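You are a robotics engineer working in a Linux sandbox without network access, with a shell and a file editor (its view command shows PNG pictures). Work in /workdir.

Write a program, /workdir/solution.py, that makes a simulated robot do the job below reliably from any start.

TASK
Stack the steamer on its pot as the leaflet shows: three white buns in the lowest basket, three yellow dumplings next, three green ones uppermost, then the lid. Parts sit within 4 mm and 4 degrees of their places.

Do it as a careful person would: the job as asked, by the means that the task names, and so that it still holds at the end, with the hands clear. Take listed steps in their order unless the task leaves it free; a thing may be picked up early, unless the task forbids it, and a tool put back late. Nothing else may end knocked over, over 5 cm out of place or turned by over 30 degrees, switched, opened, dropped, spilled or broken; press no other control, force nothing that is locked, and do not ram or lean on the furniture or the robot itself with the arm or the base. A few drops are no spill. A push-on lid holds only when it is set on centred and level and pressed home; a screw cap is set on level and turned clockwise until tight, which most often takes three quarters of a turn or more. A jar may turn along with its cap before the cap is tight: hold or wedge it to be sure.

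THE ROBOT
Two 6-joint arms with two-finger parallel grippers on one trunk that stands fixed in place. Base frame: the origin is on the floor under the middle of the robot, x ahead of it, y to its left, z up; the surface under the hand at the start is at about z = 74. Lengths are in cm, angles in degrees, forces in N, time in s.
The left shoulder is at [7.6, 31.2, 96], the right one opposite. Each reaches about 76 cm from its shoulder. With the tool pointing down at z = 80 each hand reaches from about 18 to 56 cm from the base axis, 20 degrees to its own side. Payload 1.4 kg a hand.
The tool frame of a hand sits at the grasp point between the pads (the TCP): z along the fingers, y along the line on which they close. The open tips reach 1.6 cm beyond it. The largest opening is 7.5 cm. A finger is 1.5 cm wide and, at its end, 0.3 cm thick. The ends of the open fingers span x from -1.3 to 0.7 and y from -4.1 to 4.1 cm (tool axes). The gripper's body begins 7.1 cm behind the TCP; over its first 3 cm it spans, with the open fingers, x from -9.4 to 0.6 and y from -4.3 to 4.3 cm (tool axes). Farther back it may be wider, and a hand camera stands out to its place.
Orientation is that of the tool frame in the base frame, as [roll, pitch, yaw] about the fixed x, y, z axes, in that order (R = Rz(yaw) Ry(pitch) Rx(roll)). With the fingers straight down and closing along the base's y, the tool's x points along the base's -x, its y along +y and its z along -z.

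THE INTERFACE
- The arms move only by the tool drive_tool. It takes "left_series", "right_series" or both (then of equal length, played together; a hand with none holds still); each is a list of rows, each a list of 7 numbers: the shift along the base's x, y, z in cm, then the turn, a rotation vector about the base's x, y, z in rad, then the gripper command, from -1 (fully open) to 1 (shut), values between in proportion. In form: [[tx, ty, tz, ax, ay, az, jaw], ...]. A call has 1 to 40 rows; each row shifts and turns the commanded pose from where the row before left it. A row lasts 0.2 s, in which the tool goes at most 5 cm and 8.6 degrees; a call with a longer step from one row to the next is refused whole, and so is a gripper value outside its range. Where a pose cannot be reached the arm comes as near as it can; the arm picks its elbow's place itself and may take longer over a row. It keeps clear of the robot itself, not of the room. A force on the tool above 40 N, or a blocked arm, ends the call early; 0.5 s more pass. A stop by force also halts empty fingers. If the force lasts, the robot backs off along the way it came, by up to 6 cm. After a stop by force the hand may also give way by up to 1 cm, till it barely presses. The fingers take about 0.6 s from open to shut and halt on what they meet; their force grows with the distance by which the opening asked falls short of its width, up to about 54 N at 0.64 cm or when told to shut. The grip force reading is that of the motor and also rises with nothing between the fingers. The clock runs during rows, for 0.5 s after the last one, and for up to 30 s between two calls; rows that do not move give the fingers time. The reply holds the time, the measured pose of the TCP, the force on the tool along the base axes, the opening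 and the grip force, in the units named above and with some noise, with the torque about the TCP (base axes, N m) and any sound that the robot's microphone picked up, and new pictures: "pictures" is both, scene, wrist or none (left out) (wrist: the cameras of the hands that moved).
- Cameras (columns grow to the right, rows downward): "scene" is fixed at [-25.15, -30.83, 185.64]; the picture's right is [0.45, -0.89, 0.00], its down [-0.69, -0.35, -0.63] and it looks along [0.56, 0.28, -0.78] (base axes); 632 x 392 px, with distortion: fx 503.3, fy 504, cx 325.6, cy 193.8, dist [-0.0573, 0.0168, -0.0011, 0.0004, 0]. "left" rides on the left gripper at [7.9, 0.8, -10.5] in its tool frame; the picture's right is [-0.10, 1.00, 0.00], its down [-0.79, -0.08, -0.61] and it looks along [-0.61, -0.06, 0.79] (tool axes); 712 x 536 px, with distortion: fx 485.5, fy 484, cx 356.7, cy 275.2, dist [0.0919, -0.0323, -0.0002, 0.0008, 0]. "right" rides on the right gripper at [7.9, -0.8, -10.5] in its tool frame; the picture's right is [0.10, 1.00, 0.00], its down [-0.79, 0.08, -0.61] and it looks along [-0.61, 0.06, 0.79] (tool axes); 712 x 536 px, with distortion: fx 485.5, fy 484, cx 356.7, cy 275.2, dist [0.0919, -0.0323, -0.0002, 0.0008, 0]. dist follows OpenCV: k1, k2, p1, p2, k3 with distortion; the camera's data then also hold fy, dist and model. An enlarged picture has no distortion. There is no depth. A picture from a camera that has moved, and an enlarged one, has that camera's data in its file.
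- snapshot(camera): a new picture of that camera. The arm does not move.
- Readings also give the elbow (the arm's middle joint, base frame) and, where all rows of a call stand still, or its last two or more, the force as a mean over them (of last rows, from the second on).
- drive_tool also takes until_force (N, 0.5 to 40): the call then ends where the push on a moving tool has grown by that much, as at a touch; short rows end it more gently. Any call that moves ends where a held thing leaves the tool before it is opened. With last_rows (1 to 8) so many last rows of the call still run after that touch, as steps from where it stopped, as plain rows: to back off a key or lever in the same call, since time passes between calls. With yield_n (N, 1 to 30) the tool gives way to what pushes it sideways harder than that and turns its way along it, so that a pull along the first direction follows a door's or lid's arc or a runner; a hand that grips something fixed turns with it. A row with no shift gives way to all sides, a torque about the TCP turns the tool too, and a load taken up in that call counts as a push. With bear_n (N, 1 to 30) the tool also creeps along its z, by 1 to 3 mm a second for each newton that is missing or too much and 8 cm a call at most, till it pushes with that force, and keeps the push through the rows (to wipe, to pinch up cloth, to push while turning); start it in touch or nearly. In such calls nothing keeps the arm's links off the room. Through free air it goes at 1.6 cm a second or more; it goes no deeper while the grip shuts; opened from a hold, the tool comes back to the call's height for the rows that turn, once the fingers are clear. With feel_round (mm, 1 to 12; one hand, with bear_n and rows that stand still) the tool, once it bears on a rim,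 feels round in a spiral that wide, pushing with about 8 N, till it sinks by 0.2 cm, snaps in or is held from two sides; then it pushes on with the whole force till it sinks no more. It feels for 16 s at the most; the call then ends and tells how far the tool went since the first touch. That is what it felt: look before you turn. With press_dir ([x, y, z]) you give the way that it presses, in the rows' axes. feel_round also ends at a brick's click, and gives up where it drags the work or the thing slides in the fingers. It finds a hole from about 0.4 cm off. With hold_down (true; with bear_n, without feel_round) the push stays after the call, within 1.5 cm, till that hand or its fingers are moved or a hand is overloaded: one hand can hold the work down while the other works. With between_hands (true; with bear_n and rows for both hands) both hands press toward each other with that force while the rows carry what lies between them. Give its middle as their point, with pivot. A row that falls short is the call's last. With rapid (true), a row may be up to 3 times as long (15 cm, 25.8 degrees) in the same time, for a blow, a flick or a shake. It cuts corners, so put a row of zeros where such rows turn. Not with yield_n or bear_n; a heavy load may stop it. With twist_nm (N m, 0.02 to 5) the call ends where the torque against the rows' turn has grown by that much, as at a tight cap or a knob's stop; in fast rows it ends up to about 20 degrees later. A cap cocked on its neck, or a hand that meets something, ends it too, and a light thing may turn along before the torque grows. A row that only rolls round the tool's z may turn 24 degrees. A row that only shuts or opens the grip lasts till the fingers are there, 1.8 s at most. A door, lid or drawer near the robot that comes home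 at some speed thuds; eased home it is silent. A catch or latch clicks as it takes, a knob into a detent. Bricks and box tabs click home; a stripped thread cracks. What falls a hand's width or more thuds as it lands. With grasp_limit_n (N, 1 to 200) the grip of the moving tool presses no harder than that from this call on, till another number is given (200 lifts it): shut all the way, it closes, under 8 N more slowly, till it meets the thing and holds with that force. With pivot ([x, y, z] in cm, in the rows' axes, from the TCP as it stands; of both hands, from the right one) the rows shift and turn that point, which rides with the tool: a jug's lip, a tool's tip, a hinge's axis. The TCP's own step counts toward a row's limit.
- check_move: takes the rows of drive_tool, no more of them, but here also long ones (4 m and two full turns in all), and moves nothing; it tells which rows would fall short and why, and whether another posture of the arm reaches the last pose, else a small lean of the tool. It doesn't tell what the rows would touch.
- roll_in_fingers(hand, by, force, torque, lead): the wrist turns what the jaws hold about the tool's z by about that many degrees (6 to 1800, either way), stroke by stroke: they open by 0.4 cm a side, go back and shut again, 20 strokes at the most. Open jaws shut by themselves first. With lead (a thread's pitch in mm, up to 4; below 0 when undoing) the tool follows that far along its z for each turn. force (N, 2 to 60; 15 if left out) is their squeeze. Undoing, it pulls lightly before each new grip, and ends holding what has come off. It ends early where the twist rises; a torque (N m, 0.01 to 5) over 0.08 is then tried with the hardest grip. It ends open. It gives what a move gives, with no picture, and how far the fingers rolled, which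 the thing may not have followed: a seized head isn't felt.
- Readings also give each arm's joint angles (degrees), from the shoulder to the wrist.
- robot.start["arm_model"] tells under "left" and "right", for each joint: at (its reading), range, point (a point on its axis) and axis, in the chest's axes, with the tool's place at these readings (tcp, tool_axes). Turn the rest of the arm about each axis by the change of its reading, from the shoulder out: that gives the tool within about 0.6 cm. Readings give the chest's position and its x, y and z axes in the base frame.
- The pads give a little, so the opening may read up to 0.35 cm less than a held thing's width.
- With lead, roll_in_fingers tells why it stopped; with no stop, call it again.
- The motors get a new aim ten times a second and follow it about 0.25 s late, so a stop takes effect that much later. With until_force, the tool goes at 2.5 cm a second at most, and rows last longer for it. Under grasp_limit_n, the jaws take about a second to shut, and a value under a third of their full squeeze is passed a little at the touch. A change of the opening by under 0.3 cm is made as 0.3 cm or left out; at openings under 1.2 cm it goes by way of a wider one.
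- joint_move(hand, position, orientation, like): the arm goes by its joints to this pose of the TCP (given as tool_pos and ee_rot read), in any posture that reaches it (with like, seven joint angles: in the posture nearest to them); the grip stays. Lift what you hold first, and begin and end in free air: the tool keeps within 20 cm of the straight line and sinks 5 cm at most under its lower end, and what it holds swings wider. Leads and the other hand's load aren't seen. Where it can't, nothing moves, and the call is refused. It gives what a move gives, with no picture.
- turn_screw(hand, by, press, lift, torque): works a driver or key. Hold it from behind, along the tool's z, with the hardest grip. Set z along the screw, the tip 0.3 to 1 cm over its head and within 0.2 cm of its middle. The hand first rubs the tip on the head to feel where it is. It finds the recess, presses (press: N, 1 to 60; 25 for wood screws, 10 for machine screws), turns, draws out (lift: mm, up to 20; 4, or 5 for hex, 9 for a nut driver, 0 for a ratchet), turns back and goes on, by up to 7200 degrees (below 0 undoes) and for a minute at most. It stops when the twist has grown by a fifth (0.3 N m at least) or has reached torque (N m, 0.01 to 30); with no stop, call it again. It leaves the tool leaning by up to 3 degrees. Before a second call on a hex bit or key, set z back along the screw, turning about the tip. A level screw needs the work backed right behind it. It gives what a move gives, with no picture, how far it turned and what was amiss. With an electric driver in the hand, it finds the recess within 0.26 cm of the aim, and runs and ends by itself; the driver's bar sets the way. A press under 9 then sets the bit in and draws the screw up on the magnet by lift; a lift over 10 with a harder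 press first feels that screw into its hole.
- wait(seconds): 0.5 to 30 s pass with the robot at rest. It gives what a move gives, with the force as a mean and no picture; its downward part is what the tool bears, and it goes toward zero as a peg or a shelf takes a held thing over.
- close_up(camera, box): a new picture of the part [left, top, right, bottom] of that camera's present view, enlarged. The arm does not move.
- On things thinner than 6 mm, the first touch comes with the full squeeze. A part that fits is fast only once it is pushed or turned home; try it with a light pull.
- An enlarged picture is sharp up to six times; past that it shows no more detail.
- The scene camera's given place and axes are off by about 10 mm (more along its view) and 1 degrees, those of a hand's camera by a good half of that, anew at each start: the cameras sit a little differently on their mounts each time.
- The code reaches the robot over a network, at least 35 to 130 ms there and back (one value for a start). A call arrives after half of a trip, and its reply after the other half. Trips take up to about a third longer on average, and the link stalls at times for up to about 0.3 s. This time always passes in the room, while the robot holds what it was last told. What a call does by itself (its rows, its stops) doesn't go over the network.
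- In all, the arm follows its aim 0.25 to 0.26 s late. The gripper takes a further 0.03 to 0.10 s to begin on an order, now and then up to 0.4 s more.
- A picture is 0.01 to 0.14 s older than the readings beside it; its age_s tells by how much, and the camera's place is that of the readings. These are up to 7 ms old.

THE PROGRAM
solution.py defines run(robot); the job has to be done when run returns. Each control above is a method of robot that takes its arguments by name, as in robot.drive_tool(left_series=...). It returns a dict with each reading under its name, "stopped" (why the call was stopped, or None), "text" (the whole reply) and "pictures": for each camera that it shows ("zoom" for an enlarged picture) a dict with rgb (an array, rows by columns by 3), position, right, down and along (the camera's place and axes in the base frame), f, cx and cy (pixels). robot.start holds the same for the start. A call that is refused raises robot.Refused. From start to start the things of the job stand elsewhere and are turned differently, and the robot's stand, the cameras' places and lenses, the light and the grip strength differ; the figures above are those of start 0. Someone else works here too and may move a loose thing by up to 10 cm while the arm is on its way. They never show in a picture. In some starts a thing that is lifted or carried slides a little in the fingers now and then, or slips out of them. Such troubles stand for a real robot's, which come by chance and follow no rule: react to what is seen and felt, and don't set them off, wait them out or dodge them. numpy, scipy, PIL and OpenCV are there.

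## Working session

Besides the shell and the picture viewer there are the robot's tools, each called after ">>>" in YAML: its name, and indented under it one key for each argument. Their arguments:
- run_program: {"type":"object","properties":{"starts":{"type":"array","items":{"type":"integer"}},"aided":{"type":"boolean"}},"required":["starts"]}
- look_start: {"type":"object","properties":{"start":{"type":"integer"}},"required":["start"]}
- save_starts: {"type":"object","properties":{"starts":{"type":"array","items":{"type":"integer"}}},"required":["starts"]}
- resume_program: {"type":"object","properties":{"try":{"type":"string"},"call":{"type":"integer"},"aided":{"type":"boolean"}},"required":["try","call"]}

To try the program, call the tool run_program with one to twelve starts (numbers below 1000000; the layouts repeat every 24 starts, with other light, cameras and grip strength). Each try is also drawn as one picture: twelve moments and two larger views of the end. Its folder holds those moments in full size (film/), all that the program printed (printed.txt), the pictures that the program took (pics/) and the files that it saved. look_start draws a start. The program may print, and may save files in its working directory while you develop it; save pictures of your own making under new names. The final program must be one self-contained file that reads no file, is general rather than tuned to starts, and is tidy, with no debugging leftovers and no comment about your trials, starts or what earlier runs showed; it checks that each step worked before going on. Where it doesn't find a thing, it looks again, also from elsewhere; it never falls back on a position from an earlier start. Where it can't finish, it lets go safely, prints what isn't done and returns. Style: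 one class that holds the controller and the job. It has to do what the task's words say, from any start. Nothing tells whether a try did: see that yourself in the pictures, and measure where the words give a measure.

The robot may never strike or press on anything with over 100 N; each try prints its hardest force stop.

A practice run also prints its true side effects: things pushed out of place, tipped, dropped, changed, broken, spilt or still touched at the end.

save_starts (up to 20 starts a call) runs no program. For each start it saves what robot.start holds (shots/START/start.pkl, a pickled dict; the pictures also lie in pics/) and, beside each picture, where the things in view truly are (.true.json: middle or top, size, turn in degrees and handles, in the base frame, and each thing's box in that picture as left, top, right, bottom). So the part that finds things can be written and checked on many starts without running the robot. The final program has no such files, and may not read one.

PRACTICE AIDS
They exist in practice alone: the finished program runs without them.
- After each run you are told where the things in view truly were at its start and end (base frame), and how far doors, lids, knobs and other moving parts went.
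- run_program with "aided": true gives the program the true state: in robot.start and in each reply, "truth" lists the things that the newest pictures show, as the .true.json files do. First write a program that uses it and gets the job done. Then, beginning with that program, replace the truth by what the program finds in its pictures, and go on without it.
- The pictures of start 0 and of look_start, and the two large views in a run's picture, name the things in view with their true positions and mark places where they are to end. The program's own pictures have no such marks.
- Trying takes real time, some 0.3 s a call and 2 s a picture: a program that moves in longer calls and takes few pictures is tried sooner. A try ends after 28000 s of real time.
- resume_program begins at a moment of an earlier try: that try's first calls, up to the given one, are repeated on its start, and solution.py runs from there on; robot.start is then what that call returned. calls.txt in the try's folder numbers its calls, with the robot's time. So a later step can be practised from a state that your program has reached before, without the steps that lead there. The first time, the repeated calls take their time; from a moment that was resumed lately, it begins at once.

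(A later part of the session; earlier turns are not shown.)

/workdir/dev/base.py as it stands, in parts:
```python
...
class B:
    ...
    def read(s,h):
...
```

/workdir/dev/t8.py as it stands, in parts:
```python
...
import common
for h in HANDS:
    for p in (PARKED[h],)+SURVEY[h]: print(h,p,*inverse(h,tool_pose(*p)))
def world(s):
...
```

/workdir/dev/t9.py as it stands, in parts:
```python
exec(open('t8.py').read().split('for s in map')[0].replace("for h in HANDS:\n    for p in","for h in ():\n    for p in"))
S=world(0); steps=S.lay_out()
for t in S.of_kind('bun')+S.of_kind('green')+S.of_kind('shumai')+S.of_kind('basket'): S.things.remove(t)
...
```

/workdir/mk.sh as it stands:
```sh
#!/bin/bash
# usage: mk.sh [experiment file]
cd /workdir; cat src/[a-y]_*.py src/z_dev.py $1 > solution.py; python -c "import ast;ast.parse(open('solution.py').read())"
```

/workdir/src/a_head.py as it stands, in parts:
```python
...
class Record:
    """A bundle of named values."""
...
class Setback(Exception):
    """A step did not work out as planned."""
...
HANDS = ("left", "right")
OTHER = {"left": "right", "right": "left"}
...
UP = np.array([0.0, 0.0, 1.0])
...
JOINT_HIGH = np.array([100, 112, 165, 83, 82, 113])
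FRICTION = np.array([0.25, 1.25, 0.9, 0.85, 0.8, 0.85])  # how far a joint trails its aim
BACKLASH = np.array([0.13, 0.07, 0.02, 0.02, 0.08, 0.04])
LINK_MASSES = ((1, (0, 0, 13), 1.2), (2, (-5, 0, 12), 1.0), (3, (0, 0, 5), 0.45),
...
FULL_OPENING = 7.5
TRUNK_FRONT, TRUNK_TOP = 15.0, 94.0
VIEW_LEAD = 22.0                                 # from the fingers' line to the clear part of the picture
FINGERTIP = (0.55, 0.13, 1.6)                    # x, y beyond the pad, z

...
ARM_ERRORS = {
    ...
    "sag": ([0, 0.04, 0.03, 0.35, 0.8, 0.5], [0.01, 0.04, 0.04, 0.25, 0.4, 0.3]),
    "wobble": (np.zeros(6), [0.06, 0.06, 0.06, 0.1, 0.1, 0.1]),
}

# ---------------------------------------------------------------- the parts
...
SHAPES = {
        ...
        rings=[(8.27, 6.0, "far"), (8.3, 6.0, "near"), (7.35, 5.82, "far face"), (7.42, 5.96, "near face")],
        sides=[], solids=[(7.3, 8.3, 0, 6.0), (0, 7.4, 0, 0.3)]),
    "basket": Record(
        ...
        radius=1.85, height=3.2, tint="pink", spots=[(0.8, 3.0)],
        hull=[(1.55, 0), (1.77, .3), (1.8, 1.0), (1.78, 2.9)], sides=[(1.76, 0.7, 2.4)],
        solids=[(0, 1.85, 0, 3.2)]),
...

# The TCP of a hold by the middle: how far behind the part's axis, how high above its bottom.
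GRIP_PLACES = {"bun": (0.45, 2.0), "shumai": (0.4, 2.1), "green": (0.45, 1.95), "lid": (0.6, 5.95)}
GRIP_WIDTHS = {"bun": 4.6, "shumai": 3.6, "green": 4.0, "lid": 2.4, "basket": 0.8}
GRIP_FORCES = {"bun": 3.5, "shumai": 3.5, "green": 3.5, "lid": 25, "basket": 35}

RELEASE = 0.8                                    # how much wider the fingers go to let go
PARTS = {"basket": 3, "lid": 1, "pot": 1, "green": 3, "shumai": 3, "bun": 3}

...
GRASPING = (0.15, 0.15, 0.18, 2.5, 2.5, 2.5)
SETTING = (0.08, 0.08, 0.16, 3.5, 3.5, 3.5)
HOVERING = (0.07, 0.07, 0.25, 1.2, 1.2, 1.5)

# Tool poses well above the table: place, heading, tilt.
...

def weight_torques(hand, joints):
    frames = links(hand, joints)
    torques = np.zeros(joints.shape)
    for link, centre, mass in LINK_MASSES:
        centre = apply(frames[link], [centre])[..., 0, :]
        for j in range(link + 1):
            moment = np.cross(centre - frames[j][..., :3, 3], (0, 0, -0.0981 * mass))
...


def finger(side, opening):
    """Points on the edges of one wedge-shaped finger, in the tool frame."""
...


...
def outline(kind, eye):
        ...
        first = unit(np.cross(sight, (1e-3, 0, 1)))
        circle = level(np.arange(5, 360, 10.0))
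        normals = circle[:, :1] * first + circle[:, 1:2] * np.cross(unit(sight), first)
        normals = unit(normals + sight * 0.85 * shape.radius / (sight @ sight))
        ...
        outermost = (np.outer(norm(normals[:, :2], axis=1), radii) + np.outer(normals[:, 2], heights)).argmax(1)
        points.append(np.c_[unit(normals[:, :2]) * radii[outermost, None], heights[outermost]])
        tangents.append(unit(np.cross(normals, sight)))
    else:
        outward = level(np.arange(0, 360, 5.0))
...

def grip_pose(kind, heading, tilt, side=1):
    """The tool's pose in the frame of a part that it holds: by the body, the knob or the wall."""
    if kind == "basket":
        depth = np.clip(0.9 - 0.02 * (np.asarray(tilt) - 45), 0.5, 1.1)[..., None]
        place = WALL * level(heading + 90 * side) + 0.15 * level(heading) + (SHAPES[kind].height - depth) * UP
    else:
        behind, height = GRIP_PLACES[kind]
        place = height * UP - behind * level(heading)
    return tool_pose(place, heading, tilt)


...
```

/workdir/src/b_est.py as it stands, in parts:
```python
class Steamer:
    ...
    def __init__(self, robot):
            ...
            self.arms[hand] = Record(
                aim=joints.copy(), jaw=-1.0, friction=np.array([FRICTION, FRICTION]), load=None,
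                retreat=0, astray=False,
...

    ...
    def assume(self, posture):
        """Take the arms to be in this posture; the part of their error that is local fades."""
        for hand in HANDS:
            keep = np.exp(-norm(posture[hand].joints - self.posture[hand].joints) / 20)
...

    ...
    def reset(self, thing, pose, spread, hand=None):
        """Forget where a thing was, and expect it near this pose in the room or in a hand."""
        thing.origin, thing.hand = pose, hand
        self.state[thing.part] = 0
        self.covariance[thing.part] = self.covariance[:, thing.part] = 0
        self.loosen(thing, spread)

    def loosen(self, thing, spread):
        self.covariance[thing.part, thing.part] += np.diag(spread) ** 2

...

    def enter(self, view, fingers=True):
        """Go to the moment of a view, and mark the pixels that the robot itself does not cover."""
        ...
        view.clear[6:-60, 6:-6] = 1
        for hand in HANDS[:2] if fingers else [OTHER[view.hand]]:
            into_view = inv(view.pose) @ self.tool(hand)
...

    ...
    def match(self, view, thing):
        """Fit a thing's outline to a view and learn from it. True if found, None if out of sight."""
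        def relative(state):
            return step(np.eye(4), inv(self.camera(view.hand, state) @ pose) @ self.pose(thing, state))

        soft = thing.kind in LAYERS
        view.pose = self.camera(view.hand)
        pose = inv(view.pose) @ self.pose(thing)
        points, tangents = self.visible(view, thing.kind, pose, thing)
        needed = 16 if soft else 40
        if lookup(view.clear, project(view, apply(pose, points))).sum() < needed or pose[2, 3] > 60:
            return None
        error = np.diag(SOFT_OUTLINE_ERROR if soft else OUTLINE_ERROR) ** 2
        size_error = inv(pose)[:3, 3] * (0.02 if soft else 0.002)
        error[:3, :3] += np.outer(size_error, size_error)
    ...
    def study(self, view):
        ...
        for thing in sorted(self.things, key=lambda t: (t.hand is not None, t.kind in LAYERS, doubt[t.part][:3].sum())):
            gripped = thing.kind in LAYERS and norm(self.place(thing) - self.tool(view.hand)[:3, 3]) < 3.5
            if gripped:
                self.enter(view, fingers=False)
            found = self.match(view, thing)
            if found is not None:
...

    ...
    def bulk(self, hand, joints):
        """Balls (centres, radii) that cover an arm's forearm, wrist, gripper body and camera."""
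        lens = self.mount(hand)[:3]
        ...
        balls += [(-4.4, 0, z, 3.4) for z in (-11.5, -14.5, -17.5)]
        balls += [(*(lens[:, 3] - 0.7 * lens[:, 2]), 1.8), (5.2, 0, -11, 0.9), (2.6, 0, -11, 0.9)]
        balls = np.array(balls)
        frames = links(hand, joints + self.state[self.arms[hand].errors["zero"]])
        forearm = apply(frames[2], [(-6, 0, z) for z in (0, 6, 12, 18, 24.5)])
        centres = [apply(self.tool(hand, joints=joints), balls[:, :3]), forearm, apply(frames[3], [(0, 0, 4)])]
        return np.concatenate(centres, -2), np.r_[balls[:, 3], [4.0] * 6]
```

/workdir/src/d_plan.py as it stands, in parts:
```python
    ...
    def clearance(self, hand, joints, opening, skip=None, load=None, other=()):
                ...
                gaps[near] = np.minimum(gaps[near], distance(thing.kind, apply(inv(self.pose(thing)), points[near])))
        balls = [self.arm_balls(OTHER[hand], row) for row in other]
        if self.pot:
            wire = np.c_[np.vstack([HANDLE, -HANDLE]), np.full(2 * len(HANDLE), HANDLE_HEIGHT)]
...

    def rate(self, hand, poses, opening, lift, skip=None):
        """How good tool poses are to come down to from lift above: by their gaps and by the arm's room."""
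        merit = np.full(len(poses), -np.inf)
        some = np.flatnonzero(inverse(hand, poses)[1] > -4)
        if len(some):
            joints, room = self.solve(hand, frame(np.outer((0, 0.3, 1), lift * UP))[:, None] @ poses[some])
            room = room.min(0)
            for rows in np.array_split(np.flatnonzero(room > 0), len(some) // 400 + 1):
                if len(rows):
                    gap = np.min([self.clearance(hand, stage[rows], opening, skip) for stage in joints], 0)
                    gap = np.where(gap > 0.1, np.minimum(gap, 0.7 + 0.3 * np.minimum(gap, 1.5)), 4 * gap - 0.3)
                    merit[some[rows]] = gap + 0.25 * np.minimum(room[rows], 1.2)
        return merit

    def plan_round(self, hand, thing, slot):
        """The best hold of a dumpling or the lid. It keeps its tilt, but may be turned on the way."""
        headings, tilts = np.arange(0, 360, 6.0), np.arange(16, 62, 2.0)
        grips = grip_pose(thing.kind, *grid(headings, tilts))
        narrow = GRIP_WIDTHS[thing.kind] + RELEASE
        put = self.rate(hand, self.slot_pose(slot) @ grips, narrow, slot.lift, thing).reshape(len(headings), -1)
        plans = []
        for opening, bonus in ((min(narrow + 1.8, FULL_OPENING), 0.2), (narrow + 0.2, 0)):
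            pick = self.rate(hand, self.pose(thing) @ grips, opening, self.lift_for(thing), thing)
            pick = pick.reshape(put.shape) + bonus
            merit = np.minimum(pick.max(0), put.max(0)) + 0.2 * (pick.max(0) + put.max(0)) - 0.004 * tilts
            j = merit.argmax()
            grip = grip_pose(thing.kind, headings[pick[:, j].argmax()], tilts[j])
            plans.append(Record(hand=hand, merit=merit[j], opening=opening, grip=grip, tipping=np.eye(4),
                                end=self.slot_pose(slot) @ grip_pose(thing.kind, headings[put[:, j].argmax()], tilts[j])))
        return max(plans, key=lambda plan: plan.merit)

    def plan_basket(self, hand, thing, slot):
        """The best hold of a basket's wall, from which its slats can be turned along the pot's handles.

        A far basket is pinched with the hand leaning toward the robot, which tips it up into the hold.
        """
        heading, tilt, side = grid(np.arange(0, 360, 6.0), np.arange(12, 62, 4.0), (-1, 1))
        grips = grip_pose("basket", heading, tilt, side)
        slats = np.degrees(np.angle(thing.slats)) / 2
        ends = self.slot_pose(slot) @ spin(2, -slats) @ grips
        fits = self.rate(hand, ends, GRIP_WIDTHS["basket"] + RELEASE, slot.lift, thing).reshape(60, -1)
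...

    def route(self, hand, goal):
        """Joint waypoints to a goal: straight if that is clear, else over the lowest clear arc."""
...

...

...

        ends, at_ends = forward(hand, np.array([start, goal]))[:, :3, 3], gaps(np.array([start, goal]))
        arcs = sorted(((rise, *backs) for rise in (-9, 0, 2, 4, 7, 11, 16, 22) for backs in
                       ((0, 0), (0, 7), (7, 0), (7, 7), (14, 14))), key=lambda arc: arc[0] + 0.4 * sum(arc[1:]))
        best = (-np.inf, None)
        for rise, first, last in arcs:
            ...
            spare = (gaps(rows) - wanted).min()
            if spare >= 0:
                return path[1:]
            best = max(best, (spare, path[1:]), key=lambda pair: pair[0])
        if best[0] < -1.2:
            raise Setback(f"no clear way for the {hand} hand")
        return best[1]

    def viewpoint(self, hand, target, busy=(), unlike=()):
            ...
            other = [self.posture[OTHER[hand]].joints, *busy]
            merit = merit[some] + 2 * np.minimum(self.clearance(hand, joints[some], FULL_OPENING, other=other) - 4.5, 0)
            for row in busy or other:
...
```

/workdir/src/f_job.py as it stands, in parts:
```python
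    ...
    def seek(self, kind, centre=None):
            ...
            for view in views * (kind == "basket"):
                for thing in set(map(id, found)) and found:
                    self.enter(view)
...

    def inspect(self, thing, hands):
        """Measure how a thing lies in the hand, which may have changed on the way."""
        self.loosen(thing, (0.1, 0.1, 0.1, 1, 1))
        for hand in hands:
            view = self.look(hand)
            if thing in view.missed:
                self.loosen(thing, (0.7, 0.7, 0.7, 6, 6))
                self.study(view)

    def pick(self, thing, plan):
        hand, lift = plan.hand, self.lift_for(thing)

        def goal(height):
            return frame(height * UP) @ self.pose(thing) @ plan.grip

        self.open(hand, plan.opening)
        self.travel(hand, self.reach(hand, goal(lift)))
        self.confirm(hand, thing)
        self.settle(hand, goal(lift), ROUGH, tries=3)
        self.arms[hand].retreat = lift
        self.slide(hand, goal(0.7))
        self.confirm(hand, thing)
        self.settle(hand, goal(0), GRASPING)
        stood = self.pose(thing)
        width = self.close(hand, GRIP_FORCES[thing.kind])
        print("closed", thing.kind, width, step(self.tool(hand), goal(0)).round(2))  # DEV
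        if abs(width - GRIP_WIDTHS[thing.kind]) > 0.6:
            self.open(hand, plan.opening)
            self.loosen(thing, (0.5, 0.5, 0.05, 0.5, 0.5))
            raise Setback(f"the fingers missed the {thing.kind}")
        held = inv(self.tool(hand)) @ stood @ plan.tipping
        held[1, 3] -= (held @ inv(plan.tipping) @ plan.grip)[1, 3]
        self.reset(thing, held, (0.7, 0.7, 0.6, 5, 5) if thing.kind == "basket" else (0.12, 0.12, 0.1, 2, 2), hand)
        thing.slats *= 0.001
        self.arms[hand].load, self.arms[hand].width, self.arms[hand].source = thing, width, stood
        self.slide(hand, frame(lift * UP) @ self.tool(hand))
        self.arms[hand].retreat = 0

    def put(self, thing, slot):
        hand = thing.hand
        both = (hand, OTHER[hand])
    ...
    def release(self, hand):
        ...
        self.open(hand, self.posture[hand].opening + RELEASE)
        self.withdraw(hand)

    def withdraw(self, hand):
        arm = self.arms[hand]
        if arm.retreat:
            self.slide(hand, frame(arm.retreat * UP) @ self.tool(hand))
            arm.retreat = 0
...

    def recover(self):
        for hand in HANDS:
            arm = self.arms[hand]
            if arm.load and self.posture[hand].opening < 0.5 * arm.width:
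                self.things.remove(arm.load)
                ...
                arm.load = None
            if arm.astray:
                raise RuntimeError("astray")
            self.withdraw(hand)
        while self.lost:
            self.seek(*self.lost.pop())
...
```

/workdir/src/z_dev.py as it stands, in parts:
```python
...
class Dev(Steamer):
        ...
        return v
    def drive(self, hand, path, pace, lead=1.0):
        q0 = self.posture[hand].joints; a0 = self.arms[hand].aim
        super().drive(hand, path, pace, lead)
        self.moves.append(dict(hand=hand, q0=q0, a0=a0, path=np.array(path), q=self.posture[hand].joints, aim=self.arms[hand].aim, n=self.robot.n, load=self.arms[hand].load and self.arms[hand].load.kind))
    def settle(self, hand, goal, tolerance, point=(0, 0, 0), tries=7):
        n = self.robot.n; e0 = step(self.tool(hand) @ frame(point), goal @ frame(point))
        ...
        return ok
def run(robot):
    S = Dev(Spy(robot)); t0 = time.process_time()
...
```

```bash
cd /workdir; python - <<'EOF'
def sub(p, pairs):
    s=open(p).read()
    for a,b in pairs:
        assert s.count(a)==1,(p,a,s.count(a))
        s=s.replace(a,b)
    open(p,'w').write(s)
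sub('src/a_head.py',[
('''FRICTION = np.array([0.25, 1.25, 0.9, 0.85, 0.8, 0.85])  # how far a joint trails its aim
''','''FRICTION = np.array([0.33, 0.2, 0.5, 0.65, 0.58, 0.77])  # how far an unloaded joint trails its aim
DRAG = np.array([0, 0.14, 0.09, 0.35, 1.2, 0])           # and how much farther for each N m on it
DROOP = np.array([0, 0.04, 0.02, 0.1, 0.7, 0])           # how far it gives to each N m of the arm's weight
GIVE = np.array([0.7, 0.7, 0.7, 5.7, 5.7, 5.7])          # and to each N m of a load
SHOULDER_LIFT = np.eye(6)[1]
'''),
('''    "wobble": (np.zeros(6), [0.06, 0.06, 0.06, 0.1, 0.1, 0.1]),
''','''    "wobble": (np.zeros(6), [0.06, 0.06, 0.06, 0.1, 0.1, 0.1]),
    "illusion": (np.zeros(6), [0.1, 0.1, 0.1, 2, 2, 2]),   # how far off a dumpling seems between the fingers
'''),
('''sides=[(1.76, 0.7, 2.4)],''','''sides=[],'''),
('''# The TCP of a hold by the middle: how far behind the part's axis, how high above its bottom.
GRIP_PLACES = {"bun": (0.45, 2.0), "shumai": (0.4, 2.1), "green": (0.45, 1.95), "lid": (0.6, 5.95)}
GRIP_WIDTHS = {"bun": 4.6, "shumai": 3.6, "green": 4.0, "lid": 2.4, "basket": 0.8}
GRIP_FORCES = {"bun": 3.5, "shumai": 3.5, "green": 3.5, "lid": 25, "basket": 35}

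RELEASE = 0.8                                    # how much wider the fingers go to let go
''','''# How a part is held: at which height, where on the fingers, how wide they then read, how hard; its mass (kg).
HOLDS = {
    "basket": Record(height=4.9, pinch=(0, 0, 0), width=0.62, force=35, mass=0.09),
    "lid": Record(height=5.25, pinch=(0, 0, 1.0), width=2.1, force=25, mass=0.08),
    "bun": Record(height=1.35, pinch=(0.35, 0, 0.85), width=4.05, force=4, mass=0.03),
    "shumai": Record(height=2.1, pinch=(0.3, 0, 0.85), width=3.08, force=4, mass=0.02),
    "green": Record(height=1.27, pinch=(0.35, 0, 0.85), width=3.32, force=4, mass=0.02),
}
RELEASE = 0.9                                    # how much wider the fingers go to let go
DROPS = (0.1, 0.35, 0.6)                         # heights over the slats at which a dumpling may be let go
'''),
('''SETTING = (0.08, 0.08, 0.16, 3.5, 3.5, 3.5)
HOVERING = (0.07, 0.07, 0.25, 1.2, 1.2, 1.5)
''','''SETTING = (0.09, 0.09, 0.2, 3, 3, 3)
SEATING = (0.09, 0.09, 0.2, 1.3, 1.3, 1.3)
'''),
('''def weight_torques(hand, joints):
    frames = links(hand, joints)
    torques = np.zeros(joints.shape)
    for link, centre, mass in LINK_MASSES:
        centre = apply(frames[link], [centre])[..., 0, :]
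        for j in range(link + 1):''','''def weight_torques(hand, joints, masses=LINK_MASSES):
    frames = links(hand, joints)
    torques = np.zeros(joints.shape)
    for link, centre, mass in masses:
        centre = apply(frames[link], [centre])[..., 0, :]
        for j in range(min(link + 1, 6)):'''),
('''def finger(side, opening):''','''def above(hand, pose, height):
    """Tool poses raised by a height and tipped up on the way, as a stretched arm has to lift them."""
    place = pose[..., :3, 3]
    sideways = level(bearing(place - shoulder(hand)) - 90)
    return frame(place + height * UP, 0.9 * height * sideways) @ frame(-place) @ pose


def finger(side, opening):'''),
('''        circle = level(np.arange(5, 360, 10.0))
''','''        circle = level(np.arange(0, 361, 2.0))
'''),
('''        points.append(np.c_[unit(normals[:, :2]) * radii[outermost, None], heights[outermost]])
        tangents.append(unit(np.cross(normals, sight)))
''','''        edge = np.c_[unit(normals[:, :2]) * radii[outermost, None], heights[outermost]]
        lengths = np.r_[0, np.cumsum(norm(np.cross(np.diff(edge, axis=0), unit(sight)), axis=1))]
        edge = np.stack([np.interp(np.arange(40) / 40 * lengths[-1], lengths, column) for column in edge.T], 1)
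        points.append(edge)
        tangents.append(unit(np.roll(edge, 1, 0) - np.roll(edge, -1, 0)))
'''),
('''def grip_pose(kind, heading, tilt, side=1):
    """The tool's pose in the frame of a part that it holds: by the body, the knob or the wall."""
    if kind == "basket":
        depth = np.clip(0.9 - 0.02 * (np.asarray(tilt) - 45), 0.5, 1.1)[..., None]
        place = WALL * level(heading + 90 * side) + 0.15 * level(heading) + (SHAPES[kind].height - depth) * UP
    else:
        behind, height = GRIP_PLACES[kind]
        place = height * UP - behind * level(heading)
    return tool_pose(place, heading, tilt)
''','''def body_grip(kind, heading, tilt, roll):
    """The tool's pose in the frame of a dumpling or the lid that it holds."""
    hold = HOLDS[kind]
    return tool_pose(hold.height * UP, heading, tilt) @ spin(2, roll) @ frame(np.negative(hold.pinch))


def wall_grip(heading, tilt, side):
    """The tool's pose in the frame of a basket whose wall it pinches."""
    height = HOLDS["basket"].height + np.clip(0.02 * (tilt - 45), -0.2, 0.4)
    return tool_pose(WALL * level(heading + 90 * side) + 0.15 * level(heading) + np.outer(height, UP), heading, tilt)
'''),
])
sub('src/b_est.py',[
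('''aim=joints.copy(), jaw=-1.0, friction=np.array([FRICTION, FRICTION]), load=None,''','''aim=joints.copy(), jaw=-1.0, extra_lag=np.zeros((2, 6)), load=None,'''),
('''        def relative(state):
            return step(np.eye(4), inv(self.camera(view.hand, state) @ pose) @ self.pose(thing, state))

        soft = thing.kind in LAYERS
        view.pose = self.camera(view.hand)
        pose = inv(view.pose) @ self.pose(thing)
        points, tangents = self.visible(view, thing.kind, pose, thing)
        needed = 16 if soft else 40
''','''        def apparent(state):
            illusion = pinched * state[..., self.arms[view.hand].errors["illusion"]]
            return inv(self.camera(view.hand, state)) @ self.pose(thing, state) @ nudge(illusion)

        def relative(state):
            return step(np.eye(4), inv(pose) @ apparent(state))

        soft = thing.kind in LAYERS
        pinched = soft and thing.hand == view.hand
        view.pose = self.camera(view.hand)
        pose = apparent(self.state)
        points, tangents = self.visible(view, thing.kind, pose, thing)
        needed = 14 if pinched else 18 if soft else 40
'''),
('''(0.02 if soft else 0.002)''','''(0.008 if pinched else 0.02 if soft else 0.002)'''),
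('''            gripped = thing.kind in LAYERS and norm(self.place(thing) - self.tool(view.hand)[:3, 3]) < 3.5
            if gripped:
                self.enter(view, fingers=False)
''',''),
('''            if gripped:
                self.enter(view)
''',''),
('''def enter(self, view, fingers=True):''','''def enter(self, view):'''),
('''for hand in HANDS[:2] if fingers else [OTHER[view.hand]]:''','''for hand in HANDS:'''),
('''        thing.origin, thing.hand = pose, hand
        self.state[thing.part] = 0
        self.covariance[thing.part] = self.covariance[:, thing.part] = 0
        self.loosen(thing, spread)
''','''        thing.origin, thing.hand = pose, hand
        self.forget(thing.part, np.diag(spread) ** 2)

    def forget(self, part, covariance):
        self.state[part] = self.covariance[part] = self.covariance[:, part] = 0
        self.covariance[part, part] = covariance
'''),
('''        balls += [(*(lens[:, 3] - 0.7 * lens[:, 2]), 1.8), (5.2, 0, -11, 0.9), (2.6, 0, -11, 0.9)]
''','''        balls += [(*(lens[:, 3] - behind * lens[:, 2]), radius) for behind, radius in ((0.6, 1.2), (2.3, 1.8))]
        balls += [(x, 0, -12.3, 0.9) for x in (0.5, 2.5, 4.5, 6.5)]
'''),
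('''        forearm = apply(frames[2], [(-6, 0, z) for z in (0, 6, 12, 18, 24.5)])
        centres = [apply(self.tool(hand, joints=joints), balls[:, :3]), forearm, apply(frames[3], [(0, 0, 4)])]
        return np.concatenate(centres, -2), np.r_[balls[:, 3], [4.0] * 6]''','''        centres = [apply(self.tool(hand, joints=joints), balls[:, :3]),
                   apply(frames[1], [(0, 0, z) for z in (14, 20, UPPER_ARM)]),
                   apply(frames[2], [(-6, 0, z) for z in (0, 6, 12, 18, 24.5)]), apply(frames[3], [(0, 0, 4)])]
        return np.concatenate(centres, -2), np.r_[balls[:, 3], [4.0] * 9]'''),
('''cover an arm's forearm, wrist, gripper body and camera''','''cover an arm's links, gripper body and camera'''),
])
s=open('src/d_plan.py').read()
a=s.index('    def rate('); b=s.index('    def route(')
s=s[:a]+'''    def rate(self, hand, poses, opening, lift, skip=None):
        """How good tool poses are to come down to from lift above: by their gaps and by the arm's room."""
        gap, room = np.full((2, len(poses)), np.inf)
        some = np.flatnonzero(inverse(hand, poses)[1] > -4)
        for share in (0, 0.3, 1):
            for rows in np.array_split(some, len(some) // 400 + 1) if len(some) else ():
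                joints, spare = self.solve(hand, above(hand, poses[rows], share * lift))
                room[rows] = np.minimum(room[rows], spare)
                if (spare > 0).any():
                    rows, joints = rows[spare > 0], joints[spare > 0]
                    gap[rows] = np.minimum(gap[rows], self.clearance(hand, joints, opening, skip))
            some = some[(room[some] > 0) & (gap[some] > -0.1)]
        merit = np.full(len(poses), -np.inf)
        merit[some] = np.interp(gap[some], (-0.1, 0.5, 2), (-0.6, 0.7, 1.4)) + 0.25 * np.minimum(room[some], 1.2)
        return merit

    def rate_slot(self, hand, slot, poses, opening, skip=None):
        """Rate tool poses at a slot, each at its best height for letting go: (merits, heights)."""
        drops = np.array(DROPS if slot.kind in LAYERS else [0])
        merits = np.array([self.rate(hand, frame(drop * UP) @ poses, opening + RELEASE, slot.lift, skip) - 0.9 * drop
                           for drop in drops])
        return merits.max(0), drops[merits.argmax(0)]

    def plan_round(self, hand, thing, slot):
        """The best hold of a dumpling or the lid. It keeps its tilt and roll, but may be turned on the way.

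        A roll lifts one finger over the rim of the basket.
        """
        headings, width = np.arange(0, 360, 6.0), HOLDS[thing.kind].width
        tilt, roll = grid(np.arange(18, 62, 3.0), np.arange(-24, 25, 8.0) if thing.kind in LAYERS else [0])
        grips = body_grip(thing.kind, headings, tilt[:, None], roll[:, None])
        put = self.rate_slot(hand, slot, (self.slot_pose(slot) @ grips).reshape(-1, 4, 4), width, thing)[0]
        put = put.reshape(len(tilt), -1) - (0.03 if thing.kind == "shumai" else 0.008) * abs(roll[:, None])
        some = np.argsort(-put.max(1))[:30]
        grips, put, tilt = grips[some], put[some], tilt[some]
        plans = []
        for opening, bonus in ((min(width + 2.8, FULL_OPENING), 0.1), (width + 1.8, 0), (width + 1.1, -0.3)):
            pick = self.rate(hand, (self.pose(thing) @ grips).reshape(-1, 4, 4), opening, self.lift_for(thing), thing)
            pick = pick.reshape(put.shape) + bonus
            merit = np.minimum(pick.max(1), put.max(1)) + 0.3 * (pick.max(1) + put.max(1)) - 0.004 * tilt
            i = merit.argmax()
            plans.append(Record(hand=hand, merit=merit[i], opening=opening, grip=grips[i, pick[i].argmax()],
                                tipping=np.eye(4), end=self.slot_pose(slot) @ grips[i, put[i].argmax()]))
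        return max(plans, key=lambda plan: plan.merit)

    def plan_basket(self, hand, thing, slot):
        """The best hold of a basket's wall, from which its slats can be turned along the pot's handles.

        A far basket is pinched with the hand leaning toward the robot, which tips it up into the hold.
        """
        heading, tilt, side = grid(np.arange(0, 360, 6.0), np.arange(12, 62, 4.0), (-1, 1))
        grips = wall_grip(heading, tilt, side)
        slats = np.degrees(np.angle(thing.slats)) / 2
        ends = self.slot_pose(slot) @ spin(2, -slats) @ grips
        fits = self.rate_slot(hand, slot, ends, HOLDS["basket"].width, thing)[0].reshape(60, -1)
        rows = np.arange(60)
        choices = np.array([fits[(rows + k) % 60] - 0.1 * abs(wrap(k, 30)) - (k % 30 > 0) for k in rows])
        put, turns = choices.max(0).ravel(), 6.0 * choices.argmax(0).ravel()
        plans = []
        for lean in (0, 8, 16, 24, 32, 40):
            pivot = frame(grips[:, :3, 3])
            tipping = pivot @ frame(turn=-lean * side[:, None] * level(heading)) @ inv(pivot)
            pick = np.full(len(put), -np.inf)
            some = np.isfinite(put)
            pick[some] = self.rate(hand, self.pose(thing) @ (tipping @ grips)[some], 4.0, self.lift_for(thing))
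            merit = np.minimum(pick, put) + 0.3 * (pick + put) - 0.03 * lean - 0.006 * tilt
            i = merit.argmax()
            plans.append(Record(hand=hand, merit=merit[i], opening=4.0, grip=tipping[i] @ grips[i], tipping=tipping[i],
                                end=self.slot_pose(slot) @ spin(2, turns[i] - slats) @ grips[i]))
            if merit[i] > 1.8:
                break
        return max(plans, key=lambda plan: plan.merit)

    def plan(self, thing, slot):
        """The best plan of both hands; the nearer one is preferred."""
        planner = self.plan_basket if thing.kind == "basket" else self.plan_round
        plans = [planner(hand, thing, slot) for hand in HANDS]
        return max(plans, key=lambda plan: plan.merit - 0.02 * norm(self.place(thing) - shoulder(plan.hand)))

    def plan_setting(self, thing, slot):
        """The best pose in which to let go of a held thing at its slot."""
        turns, cost = np.arange(0, 360, 3.0), 0
        if thing.kind == "basket":
            cost = 0.03 * abs(wrap(turns, 180)) + 2 * (abs(wrap(turns, 180)) > 1)
            turns = turns - np.degrees(np.angle(thing.slats)) / 2
        poses = self.slot_pose(slot) @ spin(2, turns) @ inv(self.own_pose(thing))
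        merits, drops = self.rate_slot(thing.hand, slot, poses, self.posture[thing.hand].opening)
        best = np.argmax(merits - cost)
        if not np.isfinite(merits[best]):
            raise Setback(f"the {thing.kind} cannot be set down as it is held")
        return frame(drops[best] * UP, turns[best] * UP)

'''+s[b:]
s=s.replace('''        balls = [self.arm_balls(OTHER[hand], row) for row in other]
''','''        balls = [(centres, radii + ARM_MARGIN) for centres, radii in (self.arm_balls(OTHER[hand], row) for row in other)]
''')
s=s.replace('''        arcs = sorted(''','''        if at_ends[1] < -0.2:
            raise Setback(f"no room for the {hand} hand at {ends[1].round(1)}")
        arcs = sorted(''')
s=s.replace('''            if spare >= 0:
                return path[1:]
            best = max(best, (spare, path[1:]), key=lambda pair: pair[0])
        if best[0] < -1.2:
            raise Setback(f"no clear way for the {hand} hand")
        return best[1]
''','''            best = max(best, (spare, path, rows), key=lambda choice: choice[0])
            if spare >= 0:
                break
        spare, path, rows = best
        if spare < -1.2 or not self.is_allowed(hand, rows):
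            raise Setback(f"no clear way for the {hand} hand")
        return path[1:]

    def is_allowed(self, hand, joints):
        """Whether the robot itself would let the tool follow these rows of joints."""
        joints = joints[np.linspace(0, len(joints) - 1, 30).astype(int)]
        poses = forward(hand, np.vstack([self.arms[hand].aim, joints[1:]]))
        text = self.robot.check_move(**self.series(hand, step(poses[:-1], poses[1:])))["text"]
        if "short by" in text: print("CHECK", text[:300])  # DEV
        return "short by" not in text
''').replace("best = (-np.inf, None)","best = (-np.inf, None, None)")
s=s.replace("other=other) - 4.5, 0)","other=other) - 3, 0)")
open('src/d_plan.py','w').write(s)
sub('src/a_head.py',[('''TRUNK_FRONT, TRUNK_TOP = 15.0, 94.0
''','''TRUNK_FRONT, TRUNK_TOP = 15.0, 94.0
ARM_MARGIN = 2.0                                 # extra room between the two arms
''')])
EOF
cat > src/e_move.py <<'EOF'
    # ------------------------------------------------------------ moving
    def take_in(self, reply, hand=None, path=()):
        """Note a reply's readings. The slack in a joint's gear follows the way that it last went."""
        posture = {}
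        for name in HANDS:
            joints, slack = self.read_joints(reply, name), self.posture[name].slack
            stops = [self.posture[name].joints, *(path[:-1] if name == hand else ()), joints]
            for change in np.diff(stops, axis=0):
                slack = np.clip(slack - change / BACKLASH, -1, 1)
            posture[name] = Record(joints=joints, slack=slack, opening=reply[name + "_gripper_width"])
        self.assume(posture)

    def series(self, hand, rows):
        return {hand + "_series": [[*row[:3].tolist(), *np.radians(row[3:]).tolist(), self.arms[hand].jaw] for row in rows]}

    def play(self, hand, rows, path=(), **options):
        """Send rows to a hand. Whatever ends them early is a setback."""
        arm = self.arms[hand]
        for first in range(0, len(rows), 40):
            reply = self.robot.drive_tool(**self.series(hand, rows[first:first + 40]), **options)
            self.take_in(reply, hand, path)
            short = reply["stopped"] or "short by" in reply["text"]
            if short: print("SHORT", reply["stopped"], [l for l in reply["text"].split("\n") if "short by" in l])  # DEV
            if short or self.has_lost_load(hand):
                arm.astray, arm.aim = True, self.posture[hand].joints
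                raise Setback(f"the {hand} hand " + (f"lost the {arm.load.kind}" if self.has_lost_load(hand) else "was stopped"))

    def has_lost_load(self, hand):
        load = self.arms[hand].load
        return bool(load) and self.posture[hand].opening < 0.55 * HOLDS[load.kind].width

    def lag(self, hand, joints, way):
        """How far each joint's aim must lie beyond it for it to move that way (0: to stay put)."""
        arm = self.arms[hand]
        own, load = weight_torques(hand, joints), np.zeros(6)
        if arm.load:
            load = weight_torques(hand, joints, [(6, apply(self.own_pose(arm.load), [2 * UP])[0], HOLDS[arm.load.kind].mass)])
        friction = FRICTION + DRAG * abs(own + load) + arm.extra_lag[(way > 0).astype(int), np.arange(6)]
        return way * friction - DROOP * own - GIVE * load

    def drive(self, hand, path, pace):
        """Follow joint waypoints at pace (cm a row). Each joint's aim leads it by its lag."""
        arm = self.arms[hand]
        start = joints = self.posture[hand].joints
        aims = [arm.aim]
        for goal in path:
            way = np.sign(goal - joints) * (abs(goal - joints) > 0.03)
            if way.any():
                ahead, needed = aims[-1] - joints, self.lag(hand, goal, way)
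                stuck = (abs(goal - joints) < 1) & (way * (ahead - needed) > 0) & (abs(ahead - needed) < 1.5)
                aims += self.subdivide(hand, aims[-1], joints + np.where(stuck, ahead, self.lag(hand, joints, 0.85 * way)), 4.5, False)
                aims += self.subdivide(hand, aims[-1], goal + np.where(stuck, ahead, needed), pace, True)
                start, joints, last_way = joints, goal, way
        if len(aims) > 1:
            poses = forward(hand, np.array(aims + aims[-1:]))
            arm.aim = aims[-1]
            self.play(hand, step(poses[:-1], poses[1:]), path)
            now = self.posture[hand].joints
            surprise = np.clip(last_way * (arm.aim - now - self.lag(hand, now, last_way)), -0.6, 0.6)
            moved = (last_way * (now - start) > 0.25) & (len(path) == 1)
            arm.extra_lag[(last_way > 0).astype(int), np.arange(6)] += 0.35 * moved * surprise

    @staticmethod
    def subdivide(hand, start, end, pace, ease):
        """Aims from start to end, one a row."""
        shares = np.linspace(0, 1, 41)
        poses = forward(hand, start + shares[:, None] * (end - start))
        steps = step(poses[:-1], poses[1:])
        rows = np.r_[0, np.cumsum(np.maximum(norm(steps[:, :3], axis=1), norm(steps[:, 3:], axis=1) / 1.8))] / pace
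        times = np.linspace(0, 1, int(rows[-1] * (1.5 if ease else 1)) + 2)[1:]
        if ease:
            times = times ** 2 * (3 - 2 * times)
        return [start + share * (end - start) for share in np.interp(times * rows[-1], rows, shares)]

    def travel(self, hand, joints):
        """Go a long way. If the other arm is in the way and free, it is parked first."""
        try:
            path = self.route(hand, joints)
        except Setback:
            if self.arms[OTHER[hand]].load:
                raise
            self.park(OTHER[hand])
            path = self.route(hand, joints)
        self.drive(hand, path, 2.5 if self.arms[hand].load else 4.0)

    def park(self, hand):
        self.drive(hand, self.route(hand, inverse(hand, tool_pose(*PARKED[hand]))[0]), 4.0)

    def slide(self, hand, *poses, pace=0.8):
        self.drive(hand, [self.reach(hand, pose) for pose in poses], pace)

    def sunk(self, hand, goal, point):
        """The joints at which the shoulder alone has lowered a point of the tool to the height of its goal."""
        joints = self.posture[hand].joints
        for _ in range(2):
            heights = apply(self.tool(hand, joints=joints + np.outer((0, 1), SHOULDER_LIFT)), [point])[:, 0, 2]
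            joints = joints + SHOULDER_LIFT * (apply(goal, [point])[0, 2] - heights[0]) / (heights[1] - heights[0])
        return joints

    def settle(self, hand, goal, tolerance, point=(0, 0, 0), tries=6, hovering=False):
        """Trim a point of the tool onto its goal, or, hovering, to where the shoulder will lower it onto it.

        Shoulder and elbow move in jerks, so they are used last.
        """
        for _ in range(tries):
            joints = self.sunk(hand, goal, point) if hovering else self.posture[hand].joints
            poses = self.tool(hand, joints=joints + 0.1 * np.eye(7, 6, -1)) @ frame(point)
            error = step(poses[0], goal @ frame(point)) / tolerance
            if abs(error).max() < 1:
                return True
            for used in ((1, hovering, 0, 1, 1, 1), (1, 1, 0, 1, 1, 1), (1, 1, 1, 1, 1, 1)):
                slopes = step(poses[0], poses[1:]).T / 0.1 / np.array(tolerance)[:, None] * used
                change = np.linalg.solve(slopes.T @ slopes + 0.05 * np.eye(6), slopes.T @ error)
                if abs(error - slopes @ change).max() < 0.7:
                    break
            change[abs(slopes * change).max(0) < 0.3] = 0
            if hovering and abs(change[1]) < 0.4:
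                change[1] = 0
            self.drive(hand, [self.posture[hand].joints + change], 0.6)
        return False

    def realign(self, hand):
        """After a call that ended early, give the arm a known aim again, a little above where it is."""
        arm = self.arms[hand]
        pose = above(hand, forward(hand, self.posture[hand].joints), 1.5)
        angles = Rotation.from_matrix(pose[:3, :3]).as_euler("xyz", degrees=True)
        self.take_in(self.robot.joint_move(hand=hand, position=pose[:3, 3].tolist(), orientation=angles.tolist()))
        arm.aim, arm.astray = inverse(hand, pose)[0], False

    def open(self, hand, opening):
        self.arms[hand].jaw = max(1 - 2 * opening / FULL_OPENING, -1.0)
        self.arms[hand].load = None
        self.play(hand, np.zeros((3, 6)))

    def close(self, hand, force):
        """Shut the fingers with a limited force, and return the width at which they halt."""
        self.arms[hand].jaw = 1.0
        for _ in range(6):
            before = self.posture[hand].opening
            self.play(hand, np.zeros((3, 6)), grasp_limit_n=force)
            if before - self.posture[hand].opening < 0.04:
                break
        return self.posture[hand].opening

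    def look(self, hand):
        self.take_in(self.robot.wait(seconds=0.5))
        view = self.study(self.develop(hand, self.robot.snapshot(camera=hand)["pictures"][hand]))
        for thing in view.seen:
            if thing.kind == "basket" and not any(slot.below.thing is thing and slot.thing for slot in self.slots):
                self.read_slats(view, thing)
        return view

EOF
python - <<'EOF'
s=open('/workdir/src/f_job.py').read()
a=s.index('    def inspect(')
s=s[:a]+'''    def inspect(self, thing, hands):
        """Measure how a thing lies in the hand, where it may have slid."""
        self.loosen(thing, (0.08, 0.04, 0.08, 0.8, 0.8))
        for hand in hands:
            view = self.look(hand)
            if thing in view.missed:
                self.loosen(thing, (0.7, 0.7, 0.7, 6, 6))
                self.study(view)

    def pick(self, thing, plan):
        hand, lift, hold = plan.hand, self.lift_for(thing), HOLDS[thing.kind]
        arm = self.arms[hand]

        def goal(height):
            return above(hand, self.pose(thing) @ plan.grip, height)

        self.open(hand, plan.opening)
        self.travel(hand, self.reach(hand, goal(lift)))
        self.confirm(hand, thing)
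        self.settle(hand, goal(lift), ROUGH, tries=3)
        arm.retreat = lift
        self.slide(hand, goal(0.9))
        self.confirm(hand, thing)
        self.settle(hand, goal(0), GRASPING, hovering=True)
        self.settle(hand, goal(0), GRASPING)
        stood = self.pose(thing)
        width = self.close(hand, hold.force)
        print("closed", thing.kind, width, step(self.tool(hand), goal(0)).round(2))  # DEV
        if abs(width - hold.width) > 0.35:
            self.open(hand, plan.opening)
            self.loosen(thing, (0.5, 0.5, 0.05, 0.5, 0.5))
            raise Setback(f"the fingers missed the {thing.kind}")
        held = inv(self.tool(hand)) @ stood @ plan.tipping
        held[1, 3] -= (held @ inv(plan.tipping) @ plan.grip)[1, 3]
        self.reset(thing, held, (0.7, 0.7, 0.6, 5, 5) if thing.kind == "basket" else (0.08, 0.05, 0.08, 2, 2), hand)
        thing.slats *= 0.001
        arm.load, arm.source = thing, stood
        if thing.kind in LAYERS:
            depth = np.r_[0.06 * (inv(held) @ self.mount(hand))[:3, 3], 0, 0, 0]
            self.forget(arm.errors["illusion"], np.diag(ARM_ERRORS["illusion"][1]) ** 2 + np.outer(depth, depth))
            self.look(hand)
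        self.slide(hand, above(hand, self.tool(hand), lift))
        arm.retreat = 0

    def put(self, thing, slot, post):
        """Carry the held thing to its slot and let go there, while the other hand watches from its post."""
        hand, observer = thing.hand, OTHER[thing.hand]

        def goal(height):
            return above(hand, self.slot_pose(slot) @ setting @ inv(self.own_pose(thing)), height)

        def settle(height, tolerance, **options):
            return self.settle(hand, goal(height), tolerance, self.own_pose(thing)[:3, 3], **options)

        def lower(height):
            self.drive(hand, [self.sunk(hand, goal(height), self.own_pose(thing)[:3, 3])], 0.3)

        setting = self.plan_setting(thing, slot)
        self.travel(hand, self.reach(hand, goal(slot.lift + 1.5 * (thing.kind == "basket"))))
        if abs(self.posture[observer].joints - post).max() > 5:
            self.travel(observer, post)
        self.inspect(thing, (hand, observer))
        setting = self.plan_setting(thing, slot)
        print("setting", step(np.eye(4), setting).round(2), "held", step(np.eye(4), self.own_pose(thing)).round(2))  # DEV
        if norm(step(self.tool(hand), goal(slot.lift))) > 4:
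            self.travel(hand, self.reach(hand, goal(slot.lift)))
        settle(slot.lift, ROUGH)
        self.arms[hand].retreat = slot.lift
        if thing.kind in LAYERS:
            self.slide(hand, goal(1.0))
            self.inspect(thing, (hand, observer))
            settle(0, SETTING, hovering=True)
            lower(0)
            settle(0, SETTING, tries=3)
        else:
            for _ in range(4):
                self.slide(hand, goal(FOOT + 0.8))
                self.inspect(thing, (observer,))
                setting = self.plan_setting(thing, slot) if thing.kind == "basket" else setting
                settle(0.1, SEATING, hovering=True)
                lower(-0.3)
                self.inspect(thing, (observer,))
                error = inv(self.slot_pose(slot)) @ self.pose(thing)
                print("seated?", step(np.eye(4), error).round(2))  # DEV
                if error[2, 3] < 0.3:
                    break
        self.release(hand, self.slot_pose(slot)[2, 3])
        slot.thing = thing

    def release(self, hand, height):
        """Let go of what a hand holds, which then rests at a height, and draw the hand away."""
        thing = self.arms[hand].load
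        pose = self.pose(thing)
        spread = (0.25, 0.25, 0.03, 0.5, 0.5) if thing.kind in LAYERS else (0.2, 0.2, 0.25, 2, 2)
        self.reset(thing, frame((*pose[:2, 3], height), bearing(pose[:3, 0]) * UP), spread)
        thing.slats *= 0.01
        self.open(hand, self.posture[hand].opening + RELEASE)
        self.withdraw(hand)

    def withdraw(self, hand):
        """Draw the fingers back along their length and up, out of what they are in."""
        arm = self.arms[hand]
        if arm.retreat:
            back = self.tool(hand) @ frame((0, 0, 0 if arm.load else -1.5))
            self.slide(hand, above(hand, back, 1.2), above(hand, back, arm.retreat))
            arm.retreat = 0

    def choose(self, slot):
        """The part for a slot, and the plan for it."""
        taken = [other.thing for other in self.slots]
        free = [slot.thing] if slot.thing else [t for t in self.of_kind(slot.kind) if t not in taken]
        options = []
        for thing in sorted(free, key=lambda t: -self.place(t)[1]):
            plan = self.plan(thing, slot)
            options.append((plan.merit, thing, plan))
            print("plan", thing.kind, self.place(thing).round(1), plan.hand, round(plan.merit, 2), round(plan.opening, 1),  # DEV
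                  "tilt", np.degrees(np.arccos(-plan.end[2, 2])).round(), "incline", np.degrees(np.arcsin(plan.end[2, 1])).round(), "lean", norm(step(np.eye(4), plan.tipping)[3:]).round(),  # DEV
                  "heads", bearing((self.pose(thing) @ plan.grip)[:3, 2]).round(), bearing(plan.end[:3, 2]).round())  # DEV
            if plan.merit > 0.8:
                break
        merit, thing, plan = max(options, key=lambda option: option[0], default=(-np.inf, None, None))
        if not np.isfinite(merit):
            raise Setback(f"no hold was found for a {slot.kind}")
        return thing, plan

    def fill(self, slot):
        if not slot.thing and len(self.of_kind(slot.kind)) <= sum(bool(s.thing) for s in self.slots if s.kind == slot.kind):
            self.seek(slot.kind)
        thing, plan = self.choose(slot)
        hand, observer = plan.hand, OTHER[plan.hand]
        busy = [self.solve(hand, above(hand, plan.end, height))[0] for height in (0, slot.lift + 1.5)]
        target = self.place(slot.below.thing) + (7 if slot.kind not in LAYERS else 4) * UP
        post = self.viewpoint(observer, target, busy)
        if abs(self.posture[observer].joints - post).max() > 5:
            self.travel(observer, post)
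        self.pick(thing, plan)
        slot.thing = None
        self.put(thing, slot, post)
        self.slide(hand, self.tool(hand) @ frame((0, 0, -4)), pace=2.0)
        self.look(observer)
        print("placed", slot.kind, self.misfit(slot).round(2))  # DEV

'''+s[s.index('    def recover('):]
s=s.replace('''            if arm.load and self.posture[hand].opening < 0.5 * arm.width:''','''            if self.has_lost_load(hand):''')
s=s.replace('''            if arm.astray:
                raise RuntimeError("astray")
            self.withdraw(hand)
''','''            self.withdraw(hand)
            if arm.astray:
                self.realign(hand)
            if arm.load:
                raise RuntimeError("holding")
''')
s=s.replace("for thing in set(map(id, found)) and found:","for thing in found:")
open('/workdir/src/f_job.py','w').write(s)
s=open('/workdir/src/z_dev.py').read()
s=s.replace("def drive(self, hand, path, pace, lead=1.0):","def drive(self, hand, path, pace):").replace("super().drive(hand, path, pace, lead)","super().drive(hand, path, pace)")
s=s.replace("load=self.arms[hand].load and self.arms[hand].load.kind))","load=self.arms[hand].load and self.arms[hand].load.kind, held=self.arms[hand].load and self.own_pose(self.arms[hand].load)))")
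a=s.index("    def settle("); b=s.index("def run(robot)")
s=s[:a]+'''    def settle(self, hand, goal, tolerance, point=(0, 0, 0), **k):
        def err(): return step(self.tool(hand, joints=self.sunk(hand, goal, point) if k.get('hovering') else None) @ frame(point), goal @ frame(point))
        n = self.robot.n; e0 = err()
        ok = super().settle(hand, goal, tolerance, point, **k)
        print('   settle' + 'H' * k.get('hovering', 0), self.robot.n, ok, self.robot.n - n, e0, '->', err())
        return ok
'''+s[b:]
open('/workdir/src/z_dev.py','w').write(s)
s=open('/workdir/dev/t8.py').read()
s=s.replace("GRIP_WIDTHS[thing.kind]","HOLDS[thing.kind].width").replace("'lean',","'incl',np.degrees(np.arcsin(plan.end[2,1])).round(),'lean',")
s=s.replace("for h in HANDS:\n    for p in","for h in ():\n    for p in")
open('/workdir/dev/t8.py','w').write(s)
EOF
./mk.sh; cd dev; python t8.py 0 3
```

```text
start 0 14
  basket [72. 38.] l merit 2.07 open 4.0 tilt 44.0 incl 0.0 lean 0.0 heads [24. 24.] room [1.53 4.07] gap [2.74] [2.48] 0.3s
  bun    [60. 22.] l merit 1.48 open 6.8 tilt 54.0 incl 0.0 lean 0.0 heads [ -6. -27.] room [11.04  3.71] gap [0.67] [0.67] 1.9s
  bun    [54. 16.] l merit 0.53 open 5.8 tilt 51.0 incl 6.0 lean 0.0 heads [-84.  27.] room [6.23 0.22] gap [0.3] [0.35] 2.3s
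  bun    [41. 12.] l merit 0.63 open 6.8 tilt 30.0 incl -8.0 lean 0.0 heads [ 30. -15.] room [7.6  0.46] gap [0.46] [0.17] 3.8s
  basket [80. 16.] l merit 0.91 open 4.0 tilt 60.0 incl 0.0 lean 24.0 heads [17. 19.] room [0.85 8.25] gap [1.07] [3.05] 0.3s
  shumai [59. 29.] l merit 1.93 open 5.9 tilt 54.0 incl 0.0 lean 0.0 heads [  0. -27.] room [10.42  2.9 ] gap [1.38] [1.36] 1.9s
  shumai [48. 10.] l merit 1.47 open 5.9 tilt 48.0 incl 0.0 lean 0.0 heads [-24.  15.] room [8.08 1.27] gap [1.34] [0.5] 3.1s
  shumai [35.  6.] l merit 1.05 open 5.9 tilt 36.0 incl -5.0 lean 0.0 heads [42. -3.] room [2.71 0.86] gap [1.02] [0.5] 3.8s
  basket [ 46. -16.] r merit 1.93 open 4.0 tilt 52.0 incl 0.0 lean 0.0 heads [-48.  67.] room [6.07 1.4 ] gap [1.75] [2.76] 0.3s
  green  [53. 23.] l merit 1.42 open 6.1 tilt 54.0 incl 0.0 lean 0.0 heads [ -6. -39.] room [7.39 1.37] gap [0.59] [0.59] 1.5s
  green  [47. 18.] l merit 0.11 open 5.1 tilt 54.0 incl 6.0 lean 0.0 heads [-84.  21.] room [5.59 0.39] gap [0.27] [0.22] 1.8s
  green  [42.  5.] l merit -0.34 open 6.1 tilt 36.0 incl -9.0 lean 0.0 heads [-138.  -21.] room [2.14 0.31] gap [-0.] [0.1] 3.5s
  lid    [28. -8.] r merit 2.48 open 4.9 tilt 60.0 incl 0.0 lean 0.0 heads [108.  21.] room [4.36 1.46] gap [1.82] [5.13] 0.9s
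start 3 14
  basket [75. 40.] l merit 1.93 open 4.0 tilt 52.0 incl 0.0 lean 0.0 heads [-18. -16.] room [1.23 3.53] gap [2.07] [2.74] 0.2s
  bun    [62. 23.] l merit 1.48 open 6.8 tilt 54.0 incl 0.0 lean 0.0 heads [ -6. -27.] room [11.58  3.71] gap [0.67] [0.67] 1.8s
  bun    [56. 17.] l merit 0.53 open 5.8 tilt 51.0 incl 6.0 lean 0.0 heads [-18.  27.] room [10.39  0.22] gap [0.3] [0.35] 2.2s
  bun    [43. 13.] l merit 0.58 open 6.8 tilt 30.0 incl -8.0 lean 0.0 heads [ 30. -15.] room [8.12 0.46] gap [0.39] [0.17] 3.5s
  basket [79. 20.] l merit 1.16 open 4.0 tilt 56.0 incl 0.0 lean 16.0 heads [-43. -51.] room [0.87 7.93] gap [0.96] [2.9] 0.4s
  shumai [60. 30.] l merit 1.94 open 5.9 tilt 54.0 incl 0.0 lean 0.0 heads [  0. -27.] room [11.13  2.9 ] gap [1.38] [1.37] 1.9s
  shumai [50. 11.] l merit 1.47 open 5.9 tilt 48.0 incl 0.0 lean 0.0 heads [-24.  15.] room [8.95 1.27] gap [1.34] [0.5] 3.0s
  shumai [37.  7.] l merit 1.05 open 5.9 tilt 36.0 incl -5.0 lean 0.0 heads [48. -3.] room [1.94 0.86] gap [1.02] [0.5] 3.8s
  basket [ 46. -16.] r merit 1.93 open 4.0 tilt 52.0 incl 0.0 lean 0.0 heads [-60.  67.] room [3.01 1.4 ] gap [1.81] [2.76] 0.8s
  green  [55. 24.] l merit 1.42 open 6.1 tilt 54.0 incl 0.0 lean 0.0 heads [ -6. -39.] room [8.27 1.37] gap [0.59] [0.59] 1.5s
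  green  [49. 18.] l merit 0.11 open 5.1 tilt 54.0 incl 6.0 lean 0.0 heads [-84.  21.] room [5.2  0.39] gap [0.27] [0.22] 1.8s
  green  [44.  5.] l merit -0.34 open 6.1 tilt 36.0 incl -9.0 lean 0.0 heads [-120.  -21.] room [4.95 0.31] gap [-0.] [0.1] 3.5s
  lid    [ 26. -10.] r merit 2.49 open 4.9 tilt 60.0 incl 0.0 lean 0.0 heads [108.  21.] room [4.33 1.46] gap [1.84] [5.13] 0.9s
```

```bash
cd /workdir; sed -i 's/pinch=(0.35, 0, 0.85)/pinch=(0.35, 0, 1.05)/' src/a_head.py; ./mk.sh
```

```text
(no output)
```

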